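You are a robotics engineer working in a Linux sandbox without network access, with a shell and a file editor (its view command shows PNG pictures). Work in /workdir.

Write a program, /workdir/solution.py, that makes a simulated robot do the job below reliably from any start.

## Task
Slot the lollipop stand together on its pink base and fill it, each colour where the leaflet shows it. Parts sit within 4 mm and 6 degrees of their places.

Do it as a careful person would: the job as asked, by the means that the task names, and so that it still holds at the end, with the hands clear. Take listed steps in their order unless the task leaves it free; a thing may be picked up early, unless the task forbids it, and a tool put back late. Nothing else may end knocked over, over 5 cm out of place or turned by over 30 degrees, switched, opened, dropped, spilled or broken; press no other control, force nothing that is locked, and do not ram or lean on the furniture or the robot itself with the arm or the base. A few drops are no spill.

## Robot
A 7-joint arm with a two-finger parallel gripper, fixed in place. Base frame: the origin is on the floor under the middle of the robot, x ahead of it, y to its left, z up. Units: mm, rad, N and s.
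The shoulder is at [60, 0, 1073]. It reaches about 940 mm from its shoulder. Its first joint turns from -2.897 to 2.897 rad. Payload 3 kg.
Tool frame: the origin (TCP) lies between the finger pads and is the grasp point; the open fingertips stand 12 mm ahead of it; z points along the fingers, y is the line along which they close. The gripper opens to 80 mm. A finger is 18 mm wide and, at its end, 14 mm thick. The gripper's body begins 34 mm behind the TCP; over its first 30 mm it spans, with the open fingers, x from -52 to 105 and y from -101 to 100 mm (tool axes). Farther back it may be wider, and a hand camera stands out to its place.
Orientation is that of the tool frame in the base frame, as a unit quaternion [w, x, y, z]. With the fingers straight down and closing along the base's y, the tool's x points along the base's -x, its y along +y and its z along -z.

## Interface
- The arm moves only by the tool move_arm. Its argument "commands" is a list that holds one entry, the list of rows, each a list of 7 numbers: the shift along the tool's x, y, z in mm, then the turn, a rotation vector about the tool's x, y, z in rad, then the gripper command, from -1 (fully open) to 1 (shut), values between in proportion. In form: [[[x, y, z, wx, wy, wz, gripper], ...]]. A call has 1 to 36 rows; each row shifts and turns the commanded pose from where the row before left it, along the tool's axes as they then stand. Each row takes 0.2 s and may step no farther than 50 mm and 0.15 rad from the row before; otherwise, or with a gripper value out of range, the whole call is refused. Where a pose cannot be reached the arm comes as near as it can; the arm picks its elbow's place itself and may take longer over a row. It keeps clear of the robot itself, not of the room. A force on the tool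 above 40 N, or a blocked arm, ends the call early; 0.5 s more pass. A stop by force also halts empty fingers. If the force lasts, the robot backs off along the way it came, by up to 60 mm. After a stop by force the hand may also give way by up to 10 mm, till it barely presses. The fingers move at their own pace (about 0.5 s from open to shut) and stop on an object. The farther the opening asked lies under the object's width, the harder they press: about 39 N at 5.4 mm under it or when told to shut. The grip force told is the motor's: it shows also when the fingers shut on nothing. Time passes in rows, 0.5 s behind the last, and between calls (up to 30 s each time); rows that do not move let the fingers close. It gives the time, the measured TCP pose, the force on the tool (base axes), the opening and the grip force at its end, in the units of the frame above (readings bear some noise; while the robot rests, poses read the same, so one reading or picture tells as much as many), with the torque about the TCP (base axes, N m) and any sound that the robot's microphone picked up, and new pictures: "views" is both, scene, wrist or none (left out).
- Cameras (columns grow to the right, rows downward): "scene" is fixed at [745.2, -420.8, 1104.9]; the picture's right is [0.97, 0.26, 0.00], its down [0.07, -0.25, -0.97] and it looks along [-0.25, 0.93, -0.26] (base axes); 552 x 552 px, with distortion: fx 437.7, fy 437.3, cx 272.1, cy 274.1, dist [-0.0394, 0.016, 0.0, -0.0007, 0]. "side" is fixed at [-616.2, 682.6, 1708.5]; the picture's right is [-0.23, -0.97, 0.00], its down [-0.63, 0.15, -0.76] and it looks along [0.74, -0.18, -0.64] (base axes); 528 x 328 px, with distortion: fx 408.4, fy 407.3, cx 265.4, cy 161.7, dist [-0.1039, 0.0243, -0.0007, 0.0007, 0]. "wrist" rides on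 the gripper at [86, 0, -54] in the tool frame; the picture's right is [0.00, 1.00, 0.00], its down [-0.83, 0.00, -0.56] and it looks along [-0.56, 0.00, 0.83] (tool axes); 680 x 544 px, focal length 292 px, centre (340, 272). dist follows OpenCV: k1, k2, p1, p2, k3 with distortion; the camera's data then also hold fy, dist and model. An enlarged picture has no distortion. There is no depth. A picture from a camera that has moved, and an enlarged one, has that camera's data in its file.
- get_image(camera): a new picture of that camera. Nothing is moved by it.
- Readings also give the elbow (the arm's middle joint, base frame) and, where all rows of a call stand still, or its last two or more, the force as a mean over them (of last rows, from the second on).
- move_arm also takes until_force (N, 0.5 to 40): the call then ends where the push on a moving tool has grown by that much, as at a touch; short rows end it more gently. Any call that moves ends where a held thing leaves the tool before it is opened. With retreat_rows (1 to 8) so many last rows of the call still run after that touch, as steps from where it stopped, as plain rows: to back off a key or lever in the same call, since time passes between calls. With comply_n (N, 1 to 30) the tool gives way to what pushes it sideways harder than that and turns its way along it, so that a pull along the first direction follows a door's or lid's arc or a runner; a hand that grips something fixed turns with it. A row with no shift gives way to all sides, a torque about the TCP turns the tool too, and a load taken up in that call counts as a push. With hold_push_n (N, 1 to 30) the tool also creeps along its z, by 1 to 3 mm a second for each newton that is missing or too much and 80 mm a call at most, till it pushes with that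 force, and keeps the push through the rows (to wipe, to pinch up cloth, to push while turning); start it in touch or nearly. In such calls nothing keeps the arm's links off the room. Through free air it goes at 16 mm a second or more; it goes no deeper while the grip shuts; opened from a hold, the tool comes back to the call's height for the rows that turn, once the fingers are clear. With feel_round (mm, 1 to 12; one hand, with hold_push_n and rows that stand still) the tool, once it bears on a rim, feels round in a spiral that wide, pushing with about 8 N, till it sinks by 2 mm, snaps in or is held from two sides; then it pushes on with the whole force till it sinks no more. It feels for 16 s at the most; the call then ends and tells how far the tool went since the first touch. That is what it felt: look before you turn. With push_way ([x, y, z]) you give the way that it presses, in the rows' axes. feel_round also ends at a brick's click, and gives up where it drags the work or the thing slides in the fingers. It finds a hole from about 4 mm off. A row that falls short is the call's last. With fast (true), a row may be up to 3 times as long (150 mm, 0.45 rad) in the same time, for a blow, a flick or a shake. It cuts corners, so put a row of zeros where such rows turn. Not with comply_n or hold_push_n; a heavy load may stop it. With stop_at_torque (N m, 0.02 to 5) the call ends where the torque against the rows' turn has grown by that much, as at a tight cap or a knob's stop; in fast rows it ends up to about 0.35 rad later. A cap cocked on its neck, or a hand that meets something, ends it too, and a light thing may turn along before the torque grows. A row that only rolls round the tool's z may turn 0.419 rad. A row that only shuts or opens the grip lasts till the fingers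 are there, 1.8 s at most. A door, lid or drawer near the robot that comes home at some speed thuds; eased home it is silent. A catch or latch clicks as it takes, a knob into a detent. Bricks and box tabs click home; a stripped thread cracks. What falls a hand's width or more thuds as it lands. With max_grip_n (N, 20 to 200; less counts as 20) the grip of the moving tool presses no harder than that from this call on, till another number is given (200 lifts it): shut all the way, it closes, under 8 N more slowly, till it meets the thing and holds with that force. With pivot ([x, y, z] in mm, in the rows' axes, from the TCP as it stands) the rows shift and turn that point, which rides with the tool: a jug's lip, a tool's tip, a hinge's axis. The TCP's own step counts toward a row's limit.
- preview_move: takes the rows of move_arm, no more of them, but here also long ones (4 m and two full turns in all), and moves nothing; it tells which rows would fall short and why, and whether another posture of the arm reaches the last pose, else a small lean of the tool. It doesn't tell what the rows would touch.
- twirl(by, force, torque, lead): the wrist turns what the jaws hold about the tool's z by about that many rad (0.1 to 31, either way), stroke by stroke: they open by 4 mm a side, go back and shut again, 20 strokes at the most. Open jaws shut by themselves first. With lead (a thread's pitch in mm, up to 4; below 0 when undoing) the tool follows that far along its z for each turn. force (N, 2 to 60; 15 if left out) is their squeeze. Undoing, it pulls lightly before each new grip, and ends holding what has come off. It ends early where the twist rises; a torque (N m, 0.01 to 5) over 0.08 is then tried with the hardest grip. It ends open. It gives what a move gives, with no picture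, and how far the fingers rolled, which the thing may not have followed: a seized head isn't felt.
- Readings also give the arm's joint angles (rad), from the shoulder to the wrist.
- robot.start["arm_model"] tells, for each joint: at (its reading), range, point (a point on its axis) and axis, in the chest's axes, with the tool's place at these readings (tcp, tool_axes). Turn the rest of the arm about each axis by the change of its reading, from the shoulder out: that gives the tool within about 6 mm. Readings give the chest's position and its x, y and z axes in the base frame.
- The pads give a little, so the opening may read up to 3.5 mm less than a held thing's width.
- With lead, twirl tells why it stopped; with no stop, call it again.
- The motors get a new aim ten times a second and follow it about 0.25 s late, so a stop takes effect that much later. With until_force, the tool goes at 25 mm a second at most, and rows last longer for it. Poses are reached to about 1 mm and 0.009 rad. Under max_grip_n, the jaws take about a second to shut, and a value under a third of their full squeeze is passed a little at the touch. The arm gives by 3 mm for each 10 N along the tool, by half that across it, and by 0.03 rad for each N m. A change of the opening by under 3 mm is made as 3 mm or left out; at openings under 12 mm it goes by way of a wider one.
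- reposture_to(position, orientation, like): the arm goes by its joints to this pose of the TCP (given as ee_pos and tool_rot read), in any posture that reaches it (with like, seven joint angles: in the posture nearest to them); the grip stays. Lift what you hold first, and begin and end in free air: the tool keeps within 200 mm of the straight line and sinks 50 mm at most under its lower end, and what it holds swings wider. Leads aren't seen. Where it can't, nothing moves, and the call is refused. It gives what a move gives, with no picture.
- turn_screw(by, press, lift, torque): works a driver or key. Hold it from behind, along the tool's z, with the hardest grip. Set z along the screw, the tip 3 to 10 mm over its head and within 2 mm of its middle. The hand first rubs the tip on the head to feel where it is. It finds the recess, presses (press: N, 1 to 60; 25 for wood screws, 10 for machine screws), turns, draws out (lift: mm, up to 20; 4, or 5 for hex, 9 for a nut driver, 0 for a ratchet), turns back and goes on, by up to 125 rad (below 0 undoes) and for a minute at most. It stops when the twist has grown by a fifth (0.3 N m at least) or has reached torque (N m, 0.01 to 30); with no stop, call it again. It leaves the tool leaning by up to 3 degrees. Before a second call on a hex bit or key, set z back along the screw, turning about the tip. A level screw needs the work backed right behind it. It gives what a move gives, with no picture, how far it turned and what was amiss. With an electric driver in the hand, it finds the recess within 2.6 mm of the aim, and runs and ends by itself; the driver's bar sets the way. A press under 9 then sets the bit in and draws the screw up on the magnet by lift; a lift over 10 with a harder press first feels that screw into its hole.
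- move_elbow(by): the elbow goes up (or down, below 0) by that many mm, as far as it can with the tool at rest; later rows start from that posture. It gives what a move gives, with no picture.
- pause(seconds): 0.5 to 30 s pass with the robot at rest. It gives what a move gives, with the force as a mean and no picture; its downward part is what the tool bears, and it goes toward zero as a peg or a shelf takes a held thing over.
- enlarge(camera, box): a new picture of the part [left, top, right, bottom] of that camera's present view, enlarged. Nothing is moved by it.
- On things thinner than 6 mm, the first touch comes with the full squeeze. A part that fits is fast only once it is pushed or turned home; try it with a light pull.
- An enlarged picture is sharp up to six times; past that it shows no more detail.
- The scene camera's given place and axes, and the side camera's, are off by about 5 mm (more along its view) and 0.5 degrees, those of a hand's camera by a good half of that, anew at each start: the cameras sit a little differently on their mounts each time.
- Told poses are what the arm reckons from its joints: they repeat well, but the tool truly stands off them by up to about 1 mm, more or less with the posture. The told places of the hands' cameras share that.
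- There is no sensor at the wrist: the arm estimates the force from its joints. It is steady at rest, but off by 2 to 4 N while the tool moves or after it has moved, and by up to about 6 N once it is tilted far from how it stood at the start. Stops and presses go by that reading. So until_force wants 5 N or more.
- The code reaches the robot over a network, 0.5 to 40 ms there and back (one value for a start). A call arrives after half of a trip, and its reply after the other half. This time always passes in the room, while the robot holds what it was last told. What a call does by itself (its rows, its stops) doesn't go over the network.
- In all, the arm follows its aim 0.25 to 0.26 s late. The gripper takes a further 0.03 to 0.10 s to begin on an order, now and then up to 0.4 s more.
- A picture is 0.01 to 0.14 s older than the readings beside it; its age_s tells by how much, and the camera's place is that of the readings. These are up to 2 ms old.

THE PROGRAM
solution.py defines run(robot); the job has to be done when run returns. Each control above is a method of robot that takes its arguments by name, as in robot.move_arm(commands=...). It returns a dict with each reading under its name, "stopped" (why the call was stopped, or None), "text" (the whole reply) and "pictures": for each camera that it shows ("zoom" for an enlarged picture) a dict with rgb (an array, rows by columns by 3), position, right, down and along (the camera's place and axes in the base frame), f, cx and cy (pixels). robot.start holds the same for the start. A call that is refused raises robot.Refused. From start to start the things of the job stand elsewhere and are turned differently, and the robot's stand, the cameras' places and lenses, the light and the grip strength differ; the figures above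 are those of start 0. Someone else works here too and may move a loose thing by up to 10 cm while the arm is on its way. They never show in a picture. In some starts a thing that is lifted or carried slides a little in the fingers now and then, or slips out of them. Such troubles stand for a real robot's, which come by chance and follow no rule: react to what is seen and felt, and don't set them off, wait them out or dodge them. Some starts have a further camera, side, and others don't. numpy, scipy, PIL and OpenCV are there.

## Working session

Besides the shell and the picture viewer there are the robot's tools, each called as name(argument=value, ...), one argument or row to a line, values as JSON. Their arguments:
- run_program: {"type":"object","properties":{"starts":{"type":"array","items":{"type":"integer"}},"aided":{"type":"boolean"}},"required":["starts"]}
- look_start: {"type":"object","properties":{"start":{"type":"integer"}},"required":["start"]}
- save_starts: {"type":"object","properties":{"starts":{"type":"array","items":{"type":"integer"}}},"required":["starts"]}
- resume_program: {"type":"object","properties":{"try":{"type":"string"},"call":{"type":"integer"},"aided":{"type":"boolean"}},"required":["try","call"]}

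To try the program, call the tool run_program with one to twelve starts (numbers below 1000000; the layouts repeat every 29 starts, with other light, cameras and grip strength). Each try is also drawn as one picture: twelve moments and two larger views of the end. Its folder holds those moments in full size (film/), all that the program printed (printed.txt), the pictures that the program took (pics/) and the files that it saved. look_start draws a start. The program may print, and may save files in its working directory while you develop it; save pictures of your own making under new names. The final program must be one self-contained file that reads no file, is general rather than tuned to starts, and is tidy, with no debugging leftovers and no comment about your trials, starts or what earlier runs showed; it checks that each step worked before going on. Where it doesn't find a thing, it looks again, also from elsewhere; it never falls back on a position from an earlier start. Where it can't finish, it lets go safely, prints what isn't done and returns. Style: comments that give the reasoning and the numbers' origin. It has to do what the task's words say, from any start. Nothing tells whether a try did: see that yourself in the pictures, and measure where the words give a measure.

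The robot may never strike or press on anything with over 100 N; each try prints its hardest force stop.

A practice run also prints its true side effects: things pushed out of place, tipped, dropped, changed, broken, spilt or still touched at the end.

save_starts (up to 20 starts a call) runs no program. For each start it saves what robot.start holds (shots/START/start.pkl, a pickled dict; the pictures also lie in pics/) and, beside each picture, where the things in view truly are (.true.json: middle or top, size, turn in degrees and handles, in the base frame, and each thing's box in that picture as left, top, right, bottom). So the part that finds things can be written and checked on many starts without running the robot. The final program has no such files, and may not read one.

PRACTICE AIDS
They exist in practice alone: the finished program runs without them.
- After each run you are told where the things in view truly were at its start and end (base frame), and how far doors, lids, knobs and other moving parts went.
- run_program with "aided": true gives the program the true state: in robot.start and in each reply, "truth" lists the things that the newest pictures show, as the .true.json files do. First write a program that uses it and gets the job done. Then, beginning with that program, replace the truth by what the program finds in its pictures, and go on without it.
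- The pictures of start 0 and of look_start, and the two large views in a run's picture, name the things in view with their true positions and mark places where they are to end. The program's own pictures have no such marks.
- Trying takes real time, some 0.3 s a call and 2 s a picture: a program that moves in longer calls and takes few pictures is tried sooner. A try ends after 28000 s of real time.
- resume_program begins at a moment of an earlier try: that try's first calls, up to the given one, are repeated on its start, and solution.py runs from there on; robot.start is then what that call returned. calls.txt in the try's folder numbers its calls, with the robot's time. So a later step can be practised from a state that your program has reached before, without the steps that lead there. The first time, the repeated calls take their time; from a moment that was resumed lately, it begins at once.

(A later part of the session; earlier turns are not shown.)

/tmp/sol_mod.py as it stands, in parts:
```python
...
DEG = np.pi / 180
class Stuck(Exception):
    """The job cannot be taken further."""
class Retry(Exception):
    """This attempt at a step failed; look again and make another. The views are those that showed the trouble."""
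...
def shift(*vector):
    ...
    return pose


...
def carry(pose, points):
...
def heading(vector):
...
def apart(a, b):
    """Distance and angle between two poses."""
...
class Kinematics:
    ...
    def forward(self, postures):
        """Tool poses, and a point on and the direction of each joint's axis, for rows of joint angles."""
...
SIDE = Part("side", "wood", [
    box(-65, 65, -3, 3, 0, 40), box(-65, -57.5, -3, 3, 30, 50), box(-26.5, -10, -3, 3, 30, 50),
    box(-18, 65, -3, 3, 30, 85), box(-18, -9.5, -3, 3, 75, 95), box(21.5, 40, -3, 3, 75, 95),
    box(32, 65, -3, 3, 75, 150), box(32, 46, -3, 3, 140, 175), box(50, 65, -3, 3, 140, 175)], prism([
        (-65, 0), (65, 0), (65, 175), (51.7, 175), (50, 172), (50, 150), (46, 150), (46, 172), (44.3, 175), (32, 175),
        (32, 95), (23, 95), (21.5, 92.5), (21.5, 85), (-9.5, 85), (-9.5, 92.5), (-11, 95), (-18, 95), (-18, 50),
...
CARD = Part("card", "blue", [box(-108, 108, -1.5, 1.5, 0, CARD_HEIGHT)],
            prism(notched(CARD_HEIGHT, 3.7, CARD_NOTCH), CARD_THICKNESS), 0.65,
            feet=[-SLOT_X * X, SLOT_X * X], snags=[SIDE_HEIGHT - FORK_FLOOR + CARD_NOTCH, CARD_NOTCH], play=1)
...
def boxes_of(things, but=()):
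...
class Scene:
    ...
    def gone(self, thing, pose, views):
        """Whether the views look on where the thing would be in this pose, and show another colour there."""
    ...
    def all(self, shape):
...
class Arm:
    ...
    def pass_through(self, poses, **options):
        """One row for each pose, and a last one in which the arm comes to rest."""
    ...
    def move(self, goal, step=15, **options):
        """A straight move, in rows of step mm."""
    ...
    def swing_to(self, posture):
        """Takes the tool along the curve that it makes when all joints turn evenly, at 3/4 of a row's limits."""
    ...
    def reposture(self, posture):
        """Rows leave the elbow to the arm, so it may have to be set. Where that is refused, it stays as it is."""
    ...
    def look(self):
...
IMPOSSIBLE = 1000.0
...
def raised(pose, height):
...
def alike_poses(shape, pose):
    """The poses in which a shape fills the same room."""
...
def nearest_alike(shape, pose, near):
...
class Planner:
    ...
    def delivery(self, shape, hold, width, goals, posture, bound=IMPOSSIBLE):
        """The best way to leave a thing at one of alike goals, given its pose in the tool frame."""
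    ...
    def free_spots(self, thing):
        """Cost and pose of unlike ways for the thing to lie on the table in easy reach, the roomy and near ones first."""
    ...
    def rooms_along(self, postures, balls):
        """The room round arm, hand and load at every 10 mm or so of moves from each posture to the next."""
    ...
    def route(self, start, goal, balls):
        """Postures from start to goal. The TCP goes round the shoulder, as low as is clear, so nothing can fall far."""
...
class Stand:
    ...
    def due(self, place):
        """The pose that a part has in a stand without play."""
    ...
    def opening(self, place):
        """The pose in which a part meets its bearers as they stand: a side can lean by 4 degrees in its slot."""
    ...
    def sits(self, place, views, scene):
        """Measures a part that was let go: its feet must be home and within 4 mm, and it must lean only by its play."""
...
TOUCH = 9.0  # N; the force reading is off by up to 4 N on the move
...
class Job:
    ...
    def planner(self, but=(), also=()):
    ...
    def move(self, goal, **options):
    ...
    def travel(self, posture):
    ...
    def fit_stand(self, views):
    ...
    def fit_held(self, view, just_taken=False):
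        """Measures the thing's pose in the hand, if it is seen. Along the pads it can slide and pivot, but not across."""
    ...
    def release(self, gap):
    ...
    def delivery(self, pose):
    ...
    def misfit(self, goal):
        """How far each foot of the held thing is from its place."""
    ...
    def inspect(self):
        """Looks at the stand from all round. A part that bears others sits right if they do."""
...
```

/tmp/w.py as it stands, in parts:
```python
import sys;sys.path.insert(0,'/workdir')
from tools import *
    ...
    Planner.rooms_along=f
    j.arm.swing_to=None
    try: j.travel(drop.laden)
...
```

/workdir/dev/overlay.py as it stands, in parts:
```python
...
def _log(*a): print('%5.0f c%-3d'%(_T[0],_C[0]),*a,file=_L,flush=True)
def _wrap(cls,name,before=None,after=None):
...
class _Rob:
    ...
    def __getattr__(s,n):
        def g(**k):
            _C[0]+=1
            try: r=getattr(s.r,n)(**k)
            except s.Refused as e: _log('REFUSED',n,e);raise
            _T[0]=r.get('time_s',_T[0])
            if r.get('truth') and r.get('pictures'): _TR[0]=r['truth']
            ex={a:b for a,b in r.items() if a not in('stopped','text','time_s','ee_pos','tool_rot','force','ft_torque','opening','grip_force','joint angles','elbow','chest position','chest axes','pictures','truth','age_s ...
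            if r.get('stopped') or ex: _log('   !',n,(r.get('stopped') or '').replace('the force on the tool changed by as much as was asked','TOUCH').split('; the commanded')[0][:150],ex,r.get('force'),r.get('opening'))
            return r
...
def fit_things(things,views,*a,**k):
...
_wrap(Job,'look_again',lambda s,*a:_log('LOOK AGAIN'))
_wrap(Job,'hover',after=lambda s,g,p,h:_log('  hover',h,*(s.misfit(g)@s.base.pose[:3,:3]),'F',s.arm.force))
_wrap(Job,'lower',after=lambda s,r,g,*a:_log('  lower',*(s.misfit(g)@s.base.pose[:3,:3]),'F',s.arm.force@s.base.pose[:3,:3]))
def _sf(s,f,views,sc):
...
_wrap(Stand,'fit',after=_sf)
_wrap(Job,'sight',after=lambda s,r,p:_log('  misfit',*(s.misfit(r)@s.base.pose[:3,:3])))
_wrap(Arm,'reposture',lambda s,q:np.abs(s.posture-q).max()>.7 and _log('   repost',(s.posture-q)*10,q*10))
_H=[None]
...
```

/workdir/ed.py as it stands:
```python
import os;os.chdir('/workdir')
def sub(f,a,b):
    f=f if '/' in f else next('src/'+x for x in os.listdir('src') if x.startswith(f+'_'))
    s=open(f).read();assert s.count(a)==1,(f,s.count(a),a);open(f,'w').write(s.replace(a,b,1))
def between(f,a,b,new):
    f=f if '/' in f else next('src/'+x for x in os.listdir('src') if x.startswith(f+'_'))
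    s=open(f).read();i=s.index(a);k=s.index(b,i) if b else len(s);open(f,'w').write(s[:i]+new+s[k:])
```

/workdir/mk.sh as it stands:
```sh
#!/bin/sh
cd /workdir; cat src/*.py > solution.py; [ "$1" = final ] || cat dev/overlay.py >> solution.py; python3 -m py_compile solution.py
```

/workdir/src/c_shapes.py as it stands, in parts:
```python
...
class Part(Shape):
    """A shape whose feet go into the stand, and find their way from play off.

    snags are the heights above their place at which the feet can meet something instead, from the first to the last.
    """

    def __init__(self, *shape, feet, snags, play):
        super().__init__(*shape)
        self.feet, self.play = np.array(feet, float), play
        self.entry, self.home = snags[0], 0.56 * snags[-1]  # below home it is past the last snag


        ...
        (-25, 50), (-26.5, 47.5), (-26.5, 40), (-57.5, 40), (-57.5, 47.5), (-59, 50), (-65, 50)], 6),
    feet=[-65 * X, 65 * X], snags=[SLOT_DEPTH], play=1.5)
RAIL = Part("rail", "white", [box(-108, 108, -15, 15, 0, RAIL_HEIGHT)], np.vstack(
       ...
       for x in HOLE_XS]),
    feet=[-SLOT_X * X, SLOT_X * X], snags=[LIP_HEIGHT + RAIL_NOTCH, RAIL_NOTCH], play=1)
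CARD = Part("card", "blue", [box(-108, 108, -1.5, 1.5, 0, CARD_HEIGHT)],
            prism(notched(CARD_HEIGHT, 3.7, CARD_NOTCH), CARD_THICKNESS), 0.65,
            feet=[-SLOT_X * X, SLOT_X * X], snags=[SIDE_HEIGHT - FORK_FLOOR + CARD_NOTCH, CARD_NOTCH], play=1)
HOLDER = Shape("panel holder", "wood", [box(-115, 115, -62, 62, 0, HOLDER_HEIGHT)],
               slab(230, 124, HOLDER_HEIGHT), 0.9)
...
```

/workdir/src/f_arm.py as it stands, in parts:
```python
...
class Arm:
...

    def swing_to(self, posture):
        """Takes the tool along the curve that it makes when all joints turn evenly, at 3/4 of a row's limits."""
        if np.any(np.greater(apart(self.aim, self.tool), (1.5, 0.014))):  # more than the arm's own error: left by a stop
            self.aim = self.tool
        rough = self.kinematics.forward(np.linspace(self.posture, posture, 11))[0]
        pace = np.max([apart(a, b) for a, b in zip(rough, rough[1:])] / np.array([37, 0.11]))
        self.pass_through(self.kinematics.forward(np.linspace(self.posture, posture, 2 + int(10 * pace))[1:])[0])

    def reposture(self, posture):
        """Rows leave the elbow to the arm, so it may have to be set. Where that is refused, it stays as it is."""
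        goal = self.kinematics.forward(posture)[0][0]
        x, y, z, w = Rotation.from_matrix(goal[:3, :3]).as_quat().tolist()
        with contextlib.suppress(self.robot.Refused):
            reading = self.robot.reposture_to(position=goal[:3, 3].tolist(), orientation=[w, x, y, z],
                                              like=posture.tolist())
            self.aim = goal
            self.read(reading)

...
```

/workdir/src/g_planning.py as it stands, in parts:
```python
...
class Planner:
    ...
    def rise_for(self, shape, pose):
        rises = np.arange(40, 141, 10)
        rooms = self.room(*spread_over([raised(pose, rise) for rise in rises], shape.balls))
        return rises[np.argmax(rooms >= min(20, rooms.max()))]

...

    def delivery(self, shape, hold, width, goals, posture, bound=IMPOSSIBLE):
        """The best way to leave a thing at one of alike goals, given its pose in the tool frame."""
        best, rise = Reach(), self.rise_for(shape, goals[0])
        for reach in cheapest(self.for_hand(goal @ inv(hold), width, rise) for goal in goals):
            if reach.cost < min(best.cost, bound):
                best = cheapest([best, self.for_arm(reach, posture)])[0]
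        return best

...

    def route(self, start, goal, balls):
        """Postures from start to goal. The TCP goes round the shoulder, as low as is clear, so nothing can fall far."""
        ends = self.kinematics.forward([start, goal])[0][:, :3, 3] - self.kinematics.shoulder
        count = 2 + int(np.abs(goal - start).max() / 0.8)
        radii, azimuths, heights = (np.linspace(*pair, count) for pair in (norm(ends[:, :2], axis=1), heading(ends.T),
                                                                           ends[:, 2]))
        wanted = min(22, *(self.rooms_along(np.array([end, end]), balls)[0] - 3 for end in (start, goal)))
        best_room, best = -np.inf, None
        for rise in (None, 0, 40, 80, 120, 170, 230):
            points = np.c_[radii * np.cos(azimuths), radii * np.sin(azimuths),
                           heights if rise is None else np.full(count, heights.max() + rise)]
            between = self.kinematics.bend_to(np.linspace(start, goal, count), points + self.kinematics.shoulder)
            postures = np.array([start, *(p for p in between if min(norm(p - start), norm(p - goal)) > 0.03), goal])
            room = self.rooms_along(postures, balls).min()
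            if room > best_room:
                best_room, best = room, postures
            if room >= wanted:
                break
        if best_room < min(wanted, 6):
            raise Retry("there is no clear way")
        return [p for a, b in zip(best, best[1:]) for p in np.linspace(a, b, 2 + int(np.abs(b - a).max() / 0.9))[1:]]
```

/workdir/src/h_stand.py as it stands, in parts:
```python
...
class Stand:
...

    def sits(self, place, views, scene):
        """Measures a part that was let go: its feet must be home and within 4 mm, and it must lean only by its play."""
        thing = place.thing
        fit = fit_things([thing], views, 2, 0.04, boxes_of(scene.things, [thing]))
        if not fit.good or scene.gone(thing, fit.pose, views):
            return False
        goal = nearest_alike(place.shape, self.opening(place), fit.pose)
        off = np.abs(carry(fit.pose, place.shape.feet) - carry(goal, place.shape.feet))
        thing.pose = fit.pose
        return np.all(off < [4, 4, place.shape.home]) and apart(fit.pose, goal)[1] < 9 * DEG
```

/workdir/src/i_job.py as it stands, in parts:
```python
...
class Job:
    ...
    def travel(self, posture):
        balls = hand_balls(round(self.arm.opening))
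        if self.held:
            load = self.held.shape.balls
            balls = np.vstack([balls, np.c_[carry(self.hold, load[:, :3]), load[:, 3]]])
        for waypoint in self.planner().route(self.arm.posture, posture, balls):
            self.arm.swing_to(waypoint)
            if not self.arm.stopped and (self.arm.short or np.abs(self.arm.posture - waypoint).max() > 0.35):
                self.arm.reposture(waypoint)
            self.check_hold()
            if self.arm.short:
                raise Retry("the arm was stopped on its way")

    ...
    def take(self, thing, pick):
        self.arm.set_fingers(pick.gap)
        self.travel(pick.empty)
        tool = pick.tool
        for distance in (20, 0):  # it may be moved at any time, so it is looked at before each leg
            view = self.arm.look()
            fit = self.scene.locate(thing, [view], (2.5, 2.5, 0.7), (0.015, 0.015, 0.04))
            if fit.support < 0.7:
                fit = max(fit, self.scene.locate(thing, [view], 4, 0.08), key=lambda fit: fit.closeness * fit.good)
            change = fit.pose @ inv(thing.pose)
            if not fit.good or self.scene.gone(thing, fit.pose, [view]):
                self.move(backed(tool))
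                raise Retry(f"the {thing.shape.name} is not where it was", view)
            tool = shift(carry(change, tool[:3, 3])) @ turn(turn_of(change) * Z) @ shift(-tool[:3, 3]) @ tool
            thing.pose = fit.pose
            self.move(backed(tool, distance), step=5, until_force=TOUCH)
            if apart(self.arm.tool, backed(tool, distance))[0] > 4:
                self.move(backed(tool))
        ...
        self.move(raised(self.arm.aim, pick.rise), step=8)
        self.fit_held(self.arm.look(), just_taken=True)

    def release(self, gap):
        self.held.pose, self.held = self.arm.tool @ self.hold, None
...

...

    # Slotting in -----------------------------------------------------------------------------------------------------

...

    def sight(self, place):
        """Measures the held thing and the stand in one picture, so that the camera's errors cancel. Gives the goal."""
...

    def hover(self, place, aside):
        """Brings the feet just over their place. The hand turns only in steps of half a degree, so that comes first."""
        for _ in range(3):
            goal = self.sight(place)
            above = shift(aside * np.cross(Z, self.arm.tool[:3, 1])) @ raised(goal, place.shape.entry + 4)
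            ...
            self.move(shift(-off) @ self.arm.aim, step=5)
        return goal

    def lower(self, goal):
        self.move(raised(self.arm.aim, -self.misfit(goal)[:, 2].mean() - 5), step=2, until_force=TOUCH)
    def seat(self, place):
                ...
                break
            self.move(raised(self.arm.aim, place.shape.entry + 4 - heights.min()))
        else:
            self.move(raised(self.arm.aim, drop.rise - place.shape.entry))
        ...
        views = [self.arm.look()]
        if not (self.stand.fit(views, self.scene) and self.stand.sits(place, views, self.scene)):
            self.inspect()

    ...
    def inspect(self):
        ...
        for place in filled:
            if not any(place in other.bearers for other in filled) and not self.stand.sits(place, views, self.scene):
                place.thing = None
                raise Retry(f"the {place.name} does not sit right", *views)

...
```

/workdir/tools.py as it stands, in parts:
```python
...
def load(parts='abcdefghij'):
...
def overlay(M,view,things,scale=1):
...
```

```bash
cd /workdir && cat > /tmp/e.py <<'E'
import sys;sys.path.insert(0,'/workdir')
from ed import *
between('f','    def swing_to(','    def reposture','''    def swing_through(self, postures):
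        """Takes the tool along the curve that it makes when all joints turn evenly, at 3/4 of a row's limits."""
        if np.any(np.greater(apart(self.aim, self.tool), (1.5, 0.014))):  # more than the arm's own error: left by a stop
            self.aim = self.tool
        rows = []
        for first, last in zip([self.posture, *postures], postures):
            rough = self.kinematics.forward(np.linspace(first, last, 11))[0]
            pace = np.max([apart(a, b) for a, b in zip(rough, rough[1:])] / np.array([37, 0.11]))
            rows.extend(np.linspace(first, last, 2 + int(10 * pace))[1:])
        self.pass_through(self.kinematics.forward(rows)[0])

''')
between('g','    def route(',None,'''    def route(self, start, goal, balls):
        """Legs, each of postures, from start to goal: straight up, round the shoulder as low as is clear, and down."""
        bend_to, shoulder = self.kinematics.bend_to, self.kinematics.shoulder
        ends = self.kinematics.forward([start, goal])[0][:, :3, 3] - shoulder
        count = 2 + int(np.abs(goal - start).max() / 0.4)
        radii, azimuths, heights = (np.linspace(*pair, count) for pair in (norm(ends[:, :2], axis=1), heading(ends.T),
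                                                                           ends[:, 2]))
        cramped = [max(0, 25 - self.rooms_along([end, end], balls)[0]) for end in (start, goal)]
        best_room, best = 6, None
        for rise in (None, 0, 30, 60, 90, 130, 180, 240):
            points = np.c_[radii * np.cos(azimuths), radii * np.sin(azimuths),
                           heights if rise is None else np.full(count, heights.max() + rise)]
            across = bend_to(np.linspace(start, goal, count), shoulder + points)
            up, down = ([posture, *bend_to(np.tile(posture, (4, 1)), shoulder + np.linspace(end, point, 5)[1:])]
                        for posture, end, point in zip((start, goal), ends, points[[0, -1]]))
            room = min(self.rooms_along(leg, balls).min() + excused
                       for leg, excused in zip((up, down, across), (*cramped, 0)))
            if room > best_room:
                best_room, best = room, [up, *(across[k:k + 3] for k in range(0, count - 1, 2)), down[::-1]]
            if room > 18:
                break
        if best is None:
            raise Retry("there is no clear way")
        return [leg[1:] for leg in best if norm(leg[-1] - leg[0]) > 0.002]


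''')
sub('g','''        return rises[np.argmax(rooms >= min(20, rooms.max()))]''','''        return rises[np.argmax(rooms >= min(20, rooms.max()))] + shape.sag''')
sub('c','''can meet something instead, from the first to the last.
''','''can meet something instead, from the first to the last.
    sag is about how far it can slide down in the fingers and still be held: it is carried that much higher.
''')
sub('c','feet, snags, play):','feet, snags, play, sag):')
sub('c','self.feet, self.play = np.array(feet, float), play','self.feet, self.play, self.sag = np.array(feet, float), play, sag')
sub('c','play=2)','play=2, sag=0)')
sub('c','play=1.5)','play=1.5, sag=20)')
sub('c','RAIL_NOTCH], play=1)','RAIL_NOTCH], play=1, sag=5)')
sub('c','CARD_NOTCH], play=1)','CARD_NOTCH],\n            play=1, sag=15)')
sub('i','''            load = self.held.shape.balls
            balls = np.vstack([balls, np.c_[carry(self.hold, load[:, :3]), load[:, 3]]])
        for waypoint in self.planner().route(self.arm.posture, posture, balls):
            self.arm.swing_to(waypoint)
            if not self.arm.stopped and (self.arm.short or np.abs(self.arm.posture - waypoint).max() > 0.35):
                self.arm.reposture(waypoint)
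''','''            load = self.held.shape.balls
            sagging = inv(self.arm.tool) @ raised(self.held.pose, -self.held.shape.sag)
            balls = np.vstack([balls, np.c_[carry(sagging, load[:, :3]), load[:, 3]]])
        for leg in self.planner().route(self.arm.posture, posture, balls):
            self.arm.swing_through(leg)
            if not self.arm.stopped and (self.arm.short or np.abs(self.arm.posture - leg[-1]).max() > 0.35):
                self.arm.reposture(leg[-1])
''')
between('i','''        self.fit_held(self.arm.look(), just_taken=True)''','    def release','''        gripped = inv(self.hold)[:3, 3]
        self.fit_held(self.arm.look(), just_taken=True)
        if norm(carry(self.hold, gripped)) > (4 if thing.shape is CARD else 9):
            self.leave_at(self.origin, pick.gap)
            raise Retry(f"the {thing.shape.name} has slid in the fingers")

''')
between('i','    def delivery(','    # Slotting in','''    def bring_over(self, pose):
        """Carries the held thing to above a pose, and sets the hand anew if it slides. Gives the reach and a view."""
        shape = self.held.shape
        for _ in range(4):
            feet = carry(self.hold, shape.feet)
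            drop = self.planner().delivery(shape, self.hold, self.pick.width, alike_poses(shape, pose), self.arm.posture)
            if drop.cost >= IMPOSSIBLE:
                break
            self.travel(drop.laden)
            view = self.arm.look()
            self.fit_held(view)
            if norm(carry(self.hold, shape.feet) - feet, axis=1).max() < 8:
                return drop, view
        return None, None

    def leave_at(self, spot, gap):
        tool = nearest_alike(self.held.shape, spot, self.held.pose) @ inv(self.hold)
        self.move(raised(tool, max(0, self.arm.tool[2, 3] - tool[2, 3])))
        self.move(tool, step=3, until_force=TOUCH)
        self.release(gap)

    def put_down(self, *spots):
        """Sets the held thing down: at a given spot if that can be done, else at a free one or where it came from."""
        free = () if self.held.shape in (SIDE, CARD) else itertools.islice(self.planner().free_spots(self.held), 40)
        for spot in itertools.chain(spots, (spot for _, spot in free), [self.origin]):
            drop, _ = self.bring_over(spot)
            if drop:
                return self.leave_at(spot, drop.gap)
        raise Stuck(f"there is no room for the {self.held.shape.name}")

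''')
between('i','    def sight(','        for _ in range(3):\n            off','''    def goal_of(self, place):
        return nearest_alike(place.shape, self.stand.opening(place), self.held.pose)

    def sight(self):
        """Measures the held thing and the stand in one picture, so that the camera's errors cancel."""
        view = self.arm.look()
        if not self.fit_held(view):
            raise Retry(f"the {self.held.shape.name} is not seen in the hand")
        self.fit_stand([view])

    def hover(self, place, aside):
        """Brings the feet just over their place. The hand turns only in steps of half a degree, so that comes first."""
        lift = shift(aside * np.cross(Z, self.arm.tool[:3, 1]) + (place.shape.entry + 4) * Z)
        for _ in range(3):
            self.move(lift @ self.goal_of(place) @ inv(self.hold), step=8)
            self.sight()
            above = lift @ self.goal_of(place)
            uneven = np.ptp(self.misfit(above), axis=0).max()
            if uneven < 1.5 and np.all(np.less(apart(self.held.pose, above), (5, 1.5 * DEG))):
                break
''')
between('i','''        return goal

    def lower''','''                break
            self.move(raised(self.arm.aim, place.shape.entry + 4''','''
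    def lower(self, place):
        """Goes down until something is felt, and tells how high over its place each foot then is."""
        self.move(raised(self.arm.aim, -self.misfit(self.goal_of(place))[:, 2].mean() - 6), step=2, until_force=TOUCH)
        self.sight()
        return self.misfit(self.goal_of(place))[:, 2]

    def seat(self, place):
        drop, view = self.bring_over(self.stand.due(place))
        if not drop:
            raise Retry(f"the grip does not suit the {place.name}")
        self.fit_stand([view])
        for aside in (0, 1, -1, 2, -2):  # along the line of sight, where a picture tells least
            self.hover(place, aside * place.shape.play)
            heights = self.lower(place)
            if -4 < heights.max() < place.shape.home:
''')
sub('i','self.stand.sits(place, views, self.scene)):\n            self.inspect()','self.stand.sits(place, views, self.scene)):\n            self.inspect()')
sub('i','''            if not any(place in other.bearers for other in filled) and not self.stand.sits(place, views, self.scene):
''','''            if not any(place in other.bearers for other in filled) and self.stand.sits(place, views, self.scene) is False:
''')
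between('h','    def sits(',None,'''    def sits(self, place, views, scene):
        """Whether a part that was let go has its feet home and leans only by its play. None if it is not seen well."""
        thing = place.thing
        fit = fit_things([thing], views, 2, 0.04, boxes_of(scene.things, [thing]))
        if scene.gone(thing, fit.pose, views) or (fit.samples > 60 and fit.share < 0.35):
            return False
        if not fit.good:
            return None
        goal, thing.pose = nearest_alike(place.shape, self.opening(place), fit.pose), fit.pose
        off = np.abs(carry(fit.pose, place.shape.feet) - carry(goal, place.shape.feet))
        return bool(np.all(off < np.maximum([4, 4, 0], place.shape.home)) and apart(fit.pose, goal)[1] < 12 * DEG)


''')
sub('dev/overlay.py',"lambda s,g,p,h:_log('  hover',h,*(s.misfit(g)@","lambda s,g,p,h:_log('  hover',h,*(s.misfit(s.goal_of(p))@")
sub('dev/overlay.py',"lambda s,r,g,*a:_log('  lower',*(s.misfit(g)@","lambda s,r,p,*a:_log('  lower',*(s.misfit(s.goal_of(p))@")
between('dev/overlay.py',"_wrap(Job,'sight'","_wrap(Arm,'reposture'","")
sub('dev/overlay.py',"and not a.startswith('stopped')}","and not a.startswith('stopped') and 'times; it' not in a}")
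E
python3 /tmp/e.py && ./mk.sh && sed -i 's/j.arm.swing_to=None/j.arm.swing_through=None/' /tmp/w.py && python3 /tmp/w.py | head -42 | cut -c1-100
```

```text
Traceback (most recent call last):
  File "/tmp/w.py", line 7, in <module>
    drop=j.delivery(j.stand.due(p));print(s,drop.cost,j.arm.posture,drop.laden)
         ^^^^^^^^^^
AttributeError: 'Job' object has no attribute 'delivery'
```

```bash
cd /workdir && sed -i 's/drop=j.delivery(j.stand.due(p))/drop=j.planner().delivery(j.held.shape,j.hold,w,alike_poses(j.held.shape,j.stand.due(p)),j.arm.posture)/' /tmp/w.py && python3 /tmp/w.py | head -32 | cut -c1-90
```

```text
13 0.4563102213386687 [ 0.   0.3  0.8  2.7 -0.9  0.3 -0.4] [ 0.4  0.2  0.6  2.3 -0.2  0.6 
    2 34.0 0 2 [794.8 794.8]
    2 20.0 0 2 [885.1 885.1]
    5 34.0 0 8 [794.8 794.8 794.8 794.8 794.8]
    5 20.0 0 8 [885.1 885.1 885.1 885.1 885.1]
    4 -13.0 32 39 [794.8 824.6 854.8 885.1]
    5 34.0 0 19 [794.8 816.1 836.9 858.3 889.4]
    5 20.0 0 8 [885.1 885.1 885.1 885.1 885.1]
    4 -9.0 30 36 [889.4 883.  884.5 885.1]
    5 27.0 22 23 [794.8 823.  851.  889.3 927.5]
    5 20.0 0 8 [885.1 892.5 900.  907.4 914.9]
    4 -8.0 6 35 [927.5 912.8 914.1 914.9]
    5 9.0 25 26 [794.8 829.8 866.8 919.5 946.1]
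    5 20.0 0 12 [885.1 900.  914.9 929.8 944.7]
    4 -8.0 7 36 [946.1 942.9 944.  944.7]
    5 -0.0 27 28 [794.8 836.8 889.2 939.1 971.5]
    5 20.0 0 16 [885.1 907.4 929.8 952.1 974.5]
    4 -0.0 0 36 [971.5 973.1 973.9 974.5]
    5 -9.0 33 34 [ 794.8  846.2  916.5  956.  1012.3]
    5 20.0 0 20 [ 885.1  917.4  949.7  982.  1014.4]
    4 -9.0 0 36 [1012.3 1013.3 1013.9 1014.4]
    5 -19.0 37 38 [ 794.8  858.1  939.1  994.4 1062.8]
    5 20.0 0 24 [ 885.1  929.8  974.5 1019.4 1064.3]
    4 -19.0 0 36 [1062.8 1063.5 1063.9 1064.3]
    5 -28.0 44 45 [ 794.8  877.9  956.  1040.  1123.1]
    5 20.0 0 32 [ 885.1  944.7 1004.4 1064.3 1124.2]
    4 -28.0 0 36 [1123.1 1123.6 1123.9 1124.2]
there is no clear way
14 0.9953054836842559 [ 0.1  0.5 -0.1  2.2 -1.2  0.3 -1.1] [ 2.2  0.7 -1.4  2.3 -2.1 -0.  
    2 40.0 0 2 [798.1 798.1]
    2 19.0 0 2 [953.8 953.8]
    5 40.0 0 8 [798.1 798.1 798.1 798.1 798.1]
```

run_program(
  starts=[6,11,12,15,16,17,19,20],
  aided=true,
)

```text
start 6: the program ran to its end; ended at 38 s after 62 calls; force stops 0; side effects: none; picture: runs/026_start6/film.png
truly, at the start (base frame, mm): stand base middle [524.0, 496.0, 752.0], turned -38.0 degrees; stepped side middle [297.0, 711.0, 833.0], turned -20.0 degrees; stepped side middle [387.0, 724.0, 833.0], turned 160.0 degrees; drilled rail middle [194.0, 584.0, 751.0], turned 143.0 degrees; drilled rail middle [396.0, 430.0, 751.0], turned -49.0 degrees; header card middle [319.0, 655.0, 792.0], turned -20.0 degrees; red lollipop middle [680.0, 360.0, 748.0], turned -162.0 degrees; yellow lollipop middle [419.0, 290.0, 748.0], turned -61.0 degrees; green lollipop middle [575.0, 152.0, 748.0], turned -144.0 degrees; green lollipop middle [692.0, 69.0, 748.0], turned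 128.0 degrees; red lollipop middle [538.0, 261.0, 748.0], turned -77.0 degrees; yellow lollipop middle [762.0, 422.0, 748.0], turned -123.0 degrees; drilled block middle [679.0, 255.0, 754.0], turned -45.0 degrees
truly, at the end (base frame, mm): stand base middle [524.0, 496.0, 752.0], turned -38.0 degrees; stepped side middle [297.0, 711.0, 833.0], turned -20.0 degrees; stepped side middle [387.0, 724.0, 833.0], turned 160.0 degrees; drilled rail middle [194.0, 584.0, 751.0], turned 143.0 degrees; drilled rail middle [396.0, 430.0, 751.0], turned -49.0 degrees; header card middle [319.0, 655.0, 792.0], turned -20.0 degrees; red lollipop middle [680.0, 360.0, 748.0], turned -162.0 degrees; yellow lollipop middle [419.0, 290.0, 748.0], turned -61.0 degrees; green lollipop middle [575.0, 152.0, 748.0], turned -144.0 degrees; green lollipop middle [692.0, 69.0, 748.0], turned 128.0 degrees; red lollipop middle [538.0, 261.0, 748.0], turned -77.0 degrees; yellow lollipop middle [762.0, 422.0, 748.0], turned -123.0 degrees; drilled block middle [679.0, 255.0, 754.0], turned -45.0 degrees
Trying again: there is no clear way
Trying again: there is no clear way
Trying again: there is no clear way
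Trying again: there is no clear way
Trying again: there is no clear way
Trying again: there is no clear way
Trying again: there is no clear way
Trying again: there is no clear way
Trying again: there is no clear way
Trying again: there is no clear way
Trying again: there is no clear way
Trying again: there is no clear way
Trying again: there is no clear way
Trying again: there is no clear way
Trying again: there is no clear way
Trying again: there is no clear way
Trying again: there is no clear way
Trying again: there is no clear way
Trying again: there is no clear way
Trying again: there is no clear way
Trying again: there is no clear way
Trying again: there is no clear way
Trying again: there is no clear way
Trying again: there is no clear way
Trying again: there is no clear way
Trying again: there is no clear way
Trying again: there is no clear way
Trying again: there is no clear way
Trying again: there is no clear way
Trying again: there is no clear way
Trying again: there is no clear way
Not finished: the same step keeps failing. Not in place: everything.
t 37.5 calls 62 pics 31 cpu 8

start 11: the program ran to its end; ended at 109 s after 54 calls; force stops 0; side effects: none; picture: runs/026_start11/film.png
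truly, at the start (base frame, mm): stand base middle [452.0, 467.0, 752.0], turned -45.0 degrees; stepped side middle [210.0, 729.0, 833.0], turned -15.0 degrees; stepped side middle [298.0, 751.0, 833.0], turned 165.0 degrees; drilled rail middle [70.0, 654.0, 751.0], turned 147.0 degrees; drilled rail middle [304.0, 406.0, 751.0], turned -45.0 degrees; header card middle [237.0, 676.0, 792.0], turned -15.0 degrees; red lollipop middle [572.0, 110.0, 748.0], turned 150.0 degrees; yellow lollipop middle [397.0, 202.0, 745.0], turned 147.0 degrees; green lollipop middle [516.0, 611.0, 748.0], turned 152.0 degrees; green lollipop middle [756.0, 192.0, 748.0], turned 74.0 degrees; red lollipop middle [716.0, 326.0, 748.0], turned -136.0 degrees; yellow lollipop middle [638.0, 422.0, 748.0], turned 81.0 degrees; panel holder middle [248.0, 719.0, 753.0], turned -15.0 degrees
truly, at the end (base frame, mm): stand base middle [452.0, 467.0, 752.0], turned -45.0 degrees; stepped side middle [210.0, 729.0, 833.0], turned -15.0 degrees; stepped side middle [298.0, 751.0, 833.0], turned 165.0 degrees; drilled rail middle [70.0, 654.0, 751.0], turned 147.0 degrees; drilled rail middle [304.0, 406.0, 751.0], turned -45.0 degrees; header card middle [237.0, 676.0, 792.0], turned -15.0 degrees; red lollipop middle [572.0, 110.0, 748.0], turned 150.0 degrees; yellow lollipop middle [397.0, 202.0, 745.0], turned 147.0 degrees; green lollipop middle [229.0, 591.0, 749.0], turned -28.0 degrees; green lollipop middle [756.0, 192.0, 748.0], turned 74.0 degrees; red lollipop middle [716.0, 326.0, 748.0], turned -136.0 degrees; yellow lollipop middle [638.0, 422.0, 748.0], turned 81.0 degrees; panel holder middle [248.0, 719.0, 753.0], turned -15.0 degrees
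Not finished: there is no room for the green lollipop. Not in place: left side, right side, front rail, back rail, header card, green lollipop in the back rail, red lollipop in the back rail, yellow lollipop in the back rail, red lollipop in the front rail, yellow lollipop in the front rail, green lollipop in the front rail.
t 108.6 calls 54 pics 16 cpu 38

start 12: the program ran to its end; ended at 807 s after 530 calls; force stops 0; side effects: none; picture: runs/026_start12/film.png
truly, at the start (base frame, mm): stand base middle [561.0, 348.0, 752.0], turned -44.0 degrees; stepped side middle [345.0, 618.0, 833.0], turned -18.0 degrees; stepped side middle [435.0, 635.0, 833.0], turned 162.0 degrees; drilled rail middle [301.0, 446.0, 751.0], turned -64.0 degrees; drilled rail middle [593.0, 70.0, 751.0], turned 137.0 degrees; header card middle [370.0, 564.0, 792.0], turned -18.0 degrees; red lollipop middle [730.0, 229.0, 748.0], turned -152.0 degrees; yellow lollipop middle [850.0, -5.0, 748.0], turned -69.0 degrees; green lollipop middle [612.0, 150.0, 748.0], turned 12.0 degrees; green lollipop middle [807.0, 240.0, 748.0], turned 40.0 degrees; red lollipop middle [517.0, 194.0, 748.0], turned 64.0 degrees; yellow lollipop middle [900.0, 135.0, 748.0], turned -64.0 degrees; drilled block middle [714.0, 149.0, 754.0], turned -45.0 degrees
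truly, at the end (base frame, mm): stand base middle [561.0, 348.0, 752.0], turned -44.0 degrees; stepped side middle [495.0, 412.0, 837.0], turned 46.0 degrees; stepped side middle [628.0, 285.0, 837.0], turned 46.0 degrees; drilled rail middle [533.0, 318.0, 796.0], turned 136.0 degrees; drilled rail middle [566.0, 353.0, 841.0], turned -44.0 degrees; header card middle [595.0, 382.0, 934.0], turned 136.0 degrees; red lollipop middle [568.0, 355.0, 881.0], turned -174.0 degrees; yellow lollipop middle [607.0, 317.0, 881.0], turned 157.0 degrees; green lollipop middle [575.0, 282.0, 836.0], turned -178.0 degrees; green lollipop middle [528.0, 394.0, 881.0], turned 156.0 degrees; red lollipop middle [495.0, 359.0, 836.0], turned 167.0 degrees; yellow lollipop middle [535.0, 321.0, 836.0], turned 150.0 degrees; drilled block middle [714.0, 148.0, 754.0], turned -45.0 degrees
Trying again: the fingers missed the red lollipop
Trying again: the fingers missed the red lollipop
Trying again: the fingers missed the red lollipop
t 806.7 calls 530 pics 148 cpu 98

start 15: the program ran to its end; ended at 645 s after 416 calls; force stops 0; side effects: none; picture: runs/026_start15/film.png
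truly, at the start (base frame, mm): stand base middle [551.0, 403.0, 752.0], turned -47.0 degrees; stepped side middle [372.0, 684.0, 833.0], turned -38.0 degrees; stepped side middle [462.0, 669.0, 833.0], turned 142.0 degrees; drilled rail middle [249.0, 564.0, 751.0], turned -38.0 degrees; drilled rail middle [406.0, 328.0, 751.0], turned -43.0 degrees; header card middle [376.0, 625.0, 792.0], turned -38.0 degrees; red lollipop middle [624.0, 481.0, 748.0], turned 75.0 degrees; yellow lollipop middle [553.0, 195.0, 748.0], turned -143.0 degrees; green lollipop middle [901.0, 223.0, 748.0], turned 12.0 degrees; green lollipop middle [633.0, 135.0, 748.0], turned -56.0 degrees; red lollipop middle [791.0, 346.0, 748.0], turned 84.0 degrees; yellow lollipop middle [704.0, 78.0, 748.0], turned 88.0 degrees; panel holder middle [403.0, 659.0, 753.0], turned -38.0 degrees; drilled block middle [714.0, 219.0, 754.0], turned -45.0 degrees
truly, at the end (base frame, mm): stand base middle [551.0, 403.0, 752.0], turned -47.0 degrees; stepped side middle [489.0, 470.0, 837.0], turned 43.0 degrees; stepped side middle [615.0, 336.0, 837.0], turned 43.0 degrees; drilled rail middle [557.0, 408.0, 841.0], turned 133.0 degrees; drilled rail middle [522.0, 374.0, 796.0], turned 133.0 degrees; header card middle [587.0, 436.0, 934.0], turned 133.0 degrees; red lollipop middle [554.0, 408.0, 881.0], turned 176.0 degrees; yellow lollipop middle [524.0, 376.0, 836.0], turned 80.0 degrees; green lollipop middle [937.0, 233.0, 748.0], turned -42.0 degrees; green lollipop middle [519.0, 446.0, 881.0], turned 140.0 degrees; red lollipop middle [482.0, 412.0, 836.0], turned 130.0 degrees; yellow lollipop middle [594.0, 364.0, 881.0], turned 162.0 degrees; drilled block middle [714.0, 219.0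, 754.0], turned -45.0 degrees; panel holder middle [403.0, 659.0, 753.0], turned -38.0 degrees
Trying again: the fingers missed the green lollipop
Not finished: the green lollipop cannot be reached. Not in place: green lollipop in the front rail.
t 645.1 calls 416 pics 117 cpu 81

start 16: the program ran to its end; ended at 1056 s after 602 calls; force stops 1, the hardest at 40 N; side effects: none; picture: runs/026_start16/film.png
truly, at the start (base frame, mm): stand base middle [436.0, 566.0, 752.0], turned 44.0 degrees; stepped side middle [204.0, 715.0, 833.0], turned -11.0 degrees; stepped side middle [291.0, 742.0, 833.0], turned 169.0 degrees; drilled rail middle [86.0, 620.0, 751.0], turned -49.0 degrees; drilled rail middle [306.0, 355.0, 751.0], turned -44.0 degrees; header card middle [235.0, 664.0, 792.0], turned -11.0 degrees; red lollipop middle [540.0, 401.0, 748.0], turned -58.0 degrees; yellow lollipop middle [650.0, 184.0, 748.0], turned 145.0 degrees; green lollipop middle [445.0, 283.0, 748.0], turned -137.0 degrees; green lollipop middle [435.0, 220.0, 748.0], turned -122.0 degrees; red lollipop middle [551.0, 142.0, 748.0], turned 174.0 degrees; yellow lollipop middle [719.0, 190.0, 748.0], turned 90.0 degrees
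truly, at the end (base frame, mm): stand base middle [436.0, 566.0, 752.0], turned 44.0 degrees; stepped side middle [365.0, 498.0, 837.0], turned 134.0 degrees; stepped side middle [368.0, 501.0, 851.0], turned 134.0 degrees; drilled rail middle [86.0, 620.0, 751.0], turned -49.0 degrees; drilled rail middle [306.0, 355.0, 751.0], turned -44.0 degrees; header card middle [235.0, 664.0, 792.0], turned -11.0 degrees; red lollipop middle [571.0, 401.0, 748.0], turned 66.0 degrees; yellow lollipop middle [650.0, 184.0, 748.0], turned 145.0 degrees; green lollipop middle [445.0, 283.0, 748.0], turned -137.0 degrees; green lollipop middle [435.0, 220.0, 748.0], turned -122.0 degrees; red lollipop middle [551.0, 142.0, 748.0], turned 174.0 degrees; yellow lollipop middle [746.0, 152.0, 748.0], turned 0.0 degrees; panel holder middle [243.0, 707.0, 753.0], turned -11.0 degrees; drilled block middle [573.0, 290.0, 754.0], turned -45.0 degrees
Trying again: the fingers missed the red lollipop
Trying again: the fingers missed the red lollipop
Trying again: the fingers missed the red lollipop
Trying again: something is in the way to the red lollipop
Trying again: the red lollipop has slipped out
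Trying again: the fingers missed the red lollipop
Trying again: the fingers missed the red lollipop
Trying again: the fingers missed the red lollipop
Trying again: the fingers missed the red lollipop
Trying again: the fingers missed the red lollipop
Trying again: the red lollipop has slipped out
Trying again: the side has slipped out
Trying again: the left side does not go in
Not finished: there is no room for the side. Not in place: left side, right side, front rail, back rail, header card, green lollipop in the back rail, red lollipop in the back rail, yellow lollipop in the back rail, red lollipop in the front rail, yellow lollipop in the front rail, green lollipop in the front rail.
t 1056.4 calls 602 pics 151 cpu 174

start 17: the program ran to its end; ended at 765 s after 497 calls; force stops 0; side effects: none; picture: runs/026_start17/film.png
truly, at the start (base frame, mm): stand base middle [485.0, 461.0, 752.0], turned -43.0 degrees; stepped side middle [297.0, 739.0, 833.0], turned -69.0 degrees; stepped side middle [366.0, 680.0, 833.0], turned 111.0 degrees; drilled rail middle [152.0, 553.0, 751.0], turned -58.0 degrees; drilled rail middle [439.0, 277.0, 751.0], turned 133.0 degrees; header card middle [270.0, 687.0, 792.0], turned -69.0 degrees; red lollipop middle [600.0, 76.0, 748.0], turned 48.0 degrees; yellow lollipop middle [734.0, 288.0, 748.0], turned 118.0 degrees; green lollipop middle [571.0, 176.0, 748.0], turned -130.0 degrees; green lollipop middle [831.0, 211.0, 748.0], turned 10.0 degrees; red lollipop middle [760.0, 157.0, 748.0], turned 13.0 degrees; yellow lollipop middle [663.0, 360.0, 748.0], turned 89.0 degrees; panel holder middle [311.0, 702.0, 753.0], turned -69.0 degrees
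truly, at the end (base frame, mm): stand base middle [485.0, 461.0, 752.0], turned -43.0 degrees; stepped side middle [418.0, 524.0, 837.0], turned 47.0 degrees; stepped side middle [553.0, 399.0, 837.0], turned 47.0 degrees; drilled rail middle [490.0, 466.0, 841.0], turned -43.0 degrees; drilled rail middle [457.0, 431.0, 796.0], turned 137.0 degrees; header card middle [518.0, 497.0, 934.0], turned -43.0 degrees; red lollipop middle [492.0, 469.0, 881.0], turned 146.0 degrees; yellow lollipop middle [532.0, 431.0, 881.0], turned 178.0 degrees; green lollipop middle [449.0, 508.0, 881.0], turned -165.0 degrees; green lollipop middle [499.0, 396.0, 836.0], turned 169.0 degrees; red lollipop middle [418.0, 472.0, 836.0], turned 150.0 degrees; yellow lollipop middle [459.0, 434.0, 836.0], turned 154.0 degrees; drilled block middle [643.0, 219.0, 754.0], turned -45.0 degrees; leaflet middle [846.0, 474.0, 873.0], turned -52.0 degrees
Trying again: the fingers missed the green lollipop
Trying again: the fingers missed the green lollipop
Trying again: the red lollipop has slipped out
t 765.2 calls 497 pics 143 cpu 91

start 19: the program ran to its end; ended at 755 s after 497 calls; force stops 0; side effects: lolly block was pushed out of place; picture: runs/026_start19/film.png
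truly, at the start (base frame, mm): stand base middle [434.0, 452.0, 752.0], turned -47.0 degrees; stepped side middle [257.0, 745.0, 833.0], turned -62.0 degrees; stepped side middle [333.0, 695.0, 833.0], turned 118.0 degrees; drilled rail middle [180.0, 573.0, 751.0], turned 114.0 degrees; drilled rail middle [388.0, 316.0, 751.0], turned 137.0 degrees; header card middle [236.0, 690.0, 792.0], turned -62.0 degrees; red lollipop middle [519.0, 131.0, 748.0], turned 33.0 degrees; yellow lollipop middle [750.0, 111.0, 748.0], turned -45.0 degrees; green lollipop middle [326.0, 291.0, 748.0], turned -144.0 degrees; green lollipop middle [717.0, 375.0, 748.0], turned -74.0 degrees; red lollipop middle [518.0, 338.0, 749.0], turned 153.0 degrees; yellow lollipop middle [545.0, 188.0, 748.0], turned -156.0 degrees; panel holder middle [275.0, 710.0, 753.0], turned -62.0 degrees
truly, at the end (base frame, mm): stand base middle [434.0, 453.0, 752.0], turned -47.0 degrees; stepped side middle [372.0, 521.0, 837.0], turned 43.0 degrees; stepped side middle [497.0, 386.0, 837.0], turned 43.0 degrees; drilled rail middle [439.0, 458.0, 841.0], turned 133.0 degrees; drilled rail middle [404.0, 425.0, 796.0], turned -47.0 degrees; header card middle [470.0, 486.0, 934.0], turned -47.0 degrees; red lollipop middle [368.0, 469.0, 836.0], turned 144.0 degrees; yellow lollipop middle [406.0, 427.0, 836.0], turned 95.0 degrees; green lollipop middle [402.0, 502.0, 881.0], turned 144.0 degrees; green lollipop middle [444.0, 387.0, 836.0], turned -180.0 degrees; red lollipop middle [441.0, 460.0, 881.0], turned -66.0 degrees; yellow lollipop middle [481.0, 418.0, 881.0], turned 17.0 degrees; leaflet middle [806.0, 549.0, 873.0], turned -38.0 degrees
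Trying again: the fingers missed the yellow lollipop
t 755.1 calls 497 pics 141 cpu 91

start 20: the program ran to its end; ended at 658 s after 442 calls; force stops 0; side effects: none; picture: runs/026_start20/film.png
truly, at the start (base frame, mm): stand base middle [548.0, 440.0, 752.0], turned -51.0 degrees; stepped side middle [312.0, 680.0, 833.0], turned -29.0 degrees; stepped side middle [403.0, 680.0, 833.0], turned 151.0 degrees; drilled rail middle [197.0, 620.0, 751.0], turned -52.0 degrees; drilled rail middle [397.0, 377.0, 751.0], turned 139.0 degrees; header card middle [326.0, 622.0, 792.0], turned -29.0 degrees; red lollipop middle [865.0, 148.0, 748.0], turned -44.0 degrees; yellow lollipop middle [781.0, 436.0, 749.0], turned -128.0 degrees; green lollipop middle [830.0, 270.0, 748.0], turned 143.0 degrees; green lollipop middle [522.0, 225.0, 748.0], turned -167.0 degrees; red lollipop middle [691.0, 74.0, 748.0], turned -43.0 degrees; yellow lollipop middle [608.0, 158.0, 748.0], turned -87.0 degrees; panel holder middle [347.0, 661.0, 753.0], turned -29.0 degrees
truly, at the end (base frame, mm): stand base middle [548.0, 440.0, 752.0], turned -51.0 degrees; stepped side middle [491.0, 512.0, 837.0], turned 39.0 degrees; stepped side middle [606.0, 369.0, 837.0], turned 39.0 degrees; drilled rail middle [554.0, 444.0, 841.0], turned 129.0 degrees; drilled rail middle [517.0, 414.0, 796.0], turned 129.0 degrees; header card middle [587.0, 471.0, 934.0], turned -51.0 degrees; red lollipop middle [484.0, 460.0, 836.0], turned 132.0 degrees; yellow lollipop middle [589.0, 405.0, 881.0], turned 161.0 degrees; green lollipop middle [521.0, 491.0, 881.0], turned 45.0 degrees; green lollipop middle [554.0, 373.0, 836.0], turned 151.0 degrees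; red lollipop middle [555.0, 448.0, 881.0], turned 133.0 degrees; yellow lollipop middle [519.0, 416.0, 836.0], turned 134.0 degrees; drilled block middle [715.0, 221.0, 754.0], turned -46.0 degrees
t 658.0 calls 442 pics 127 cpu 69
```

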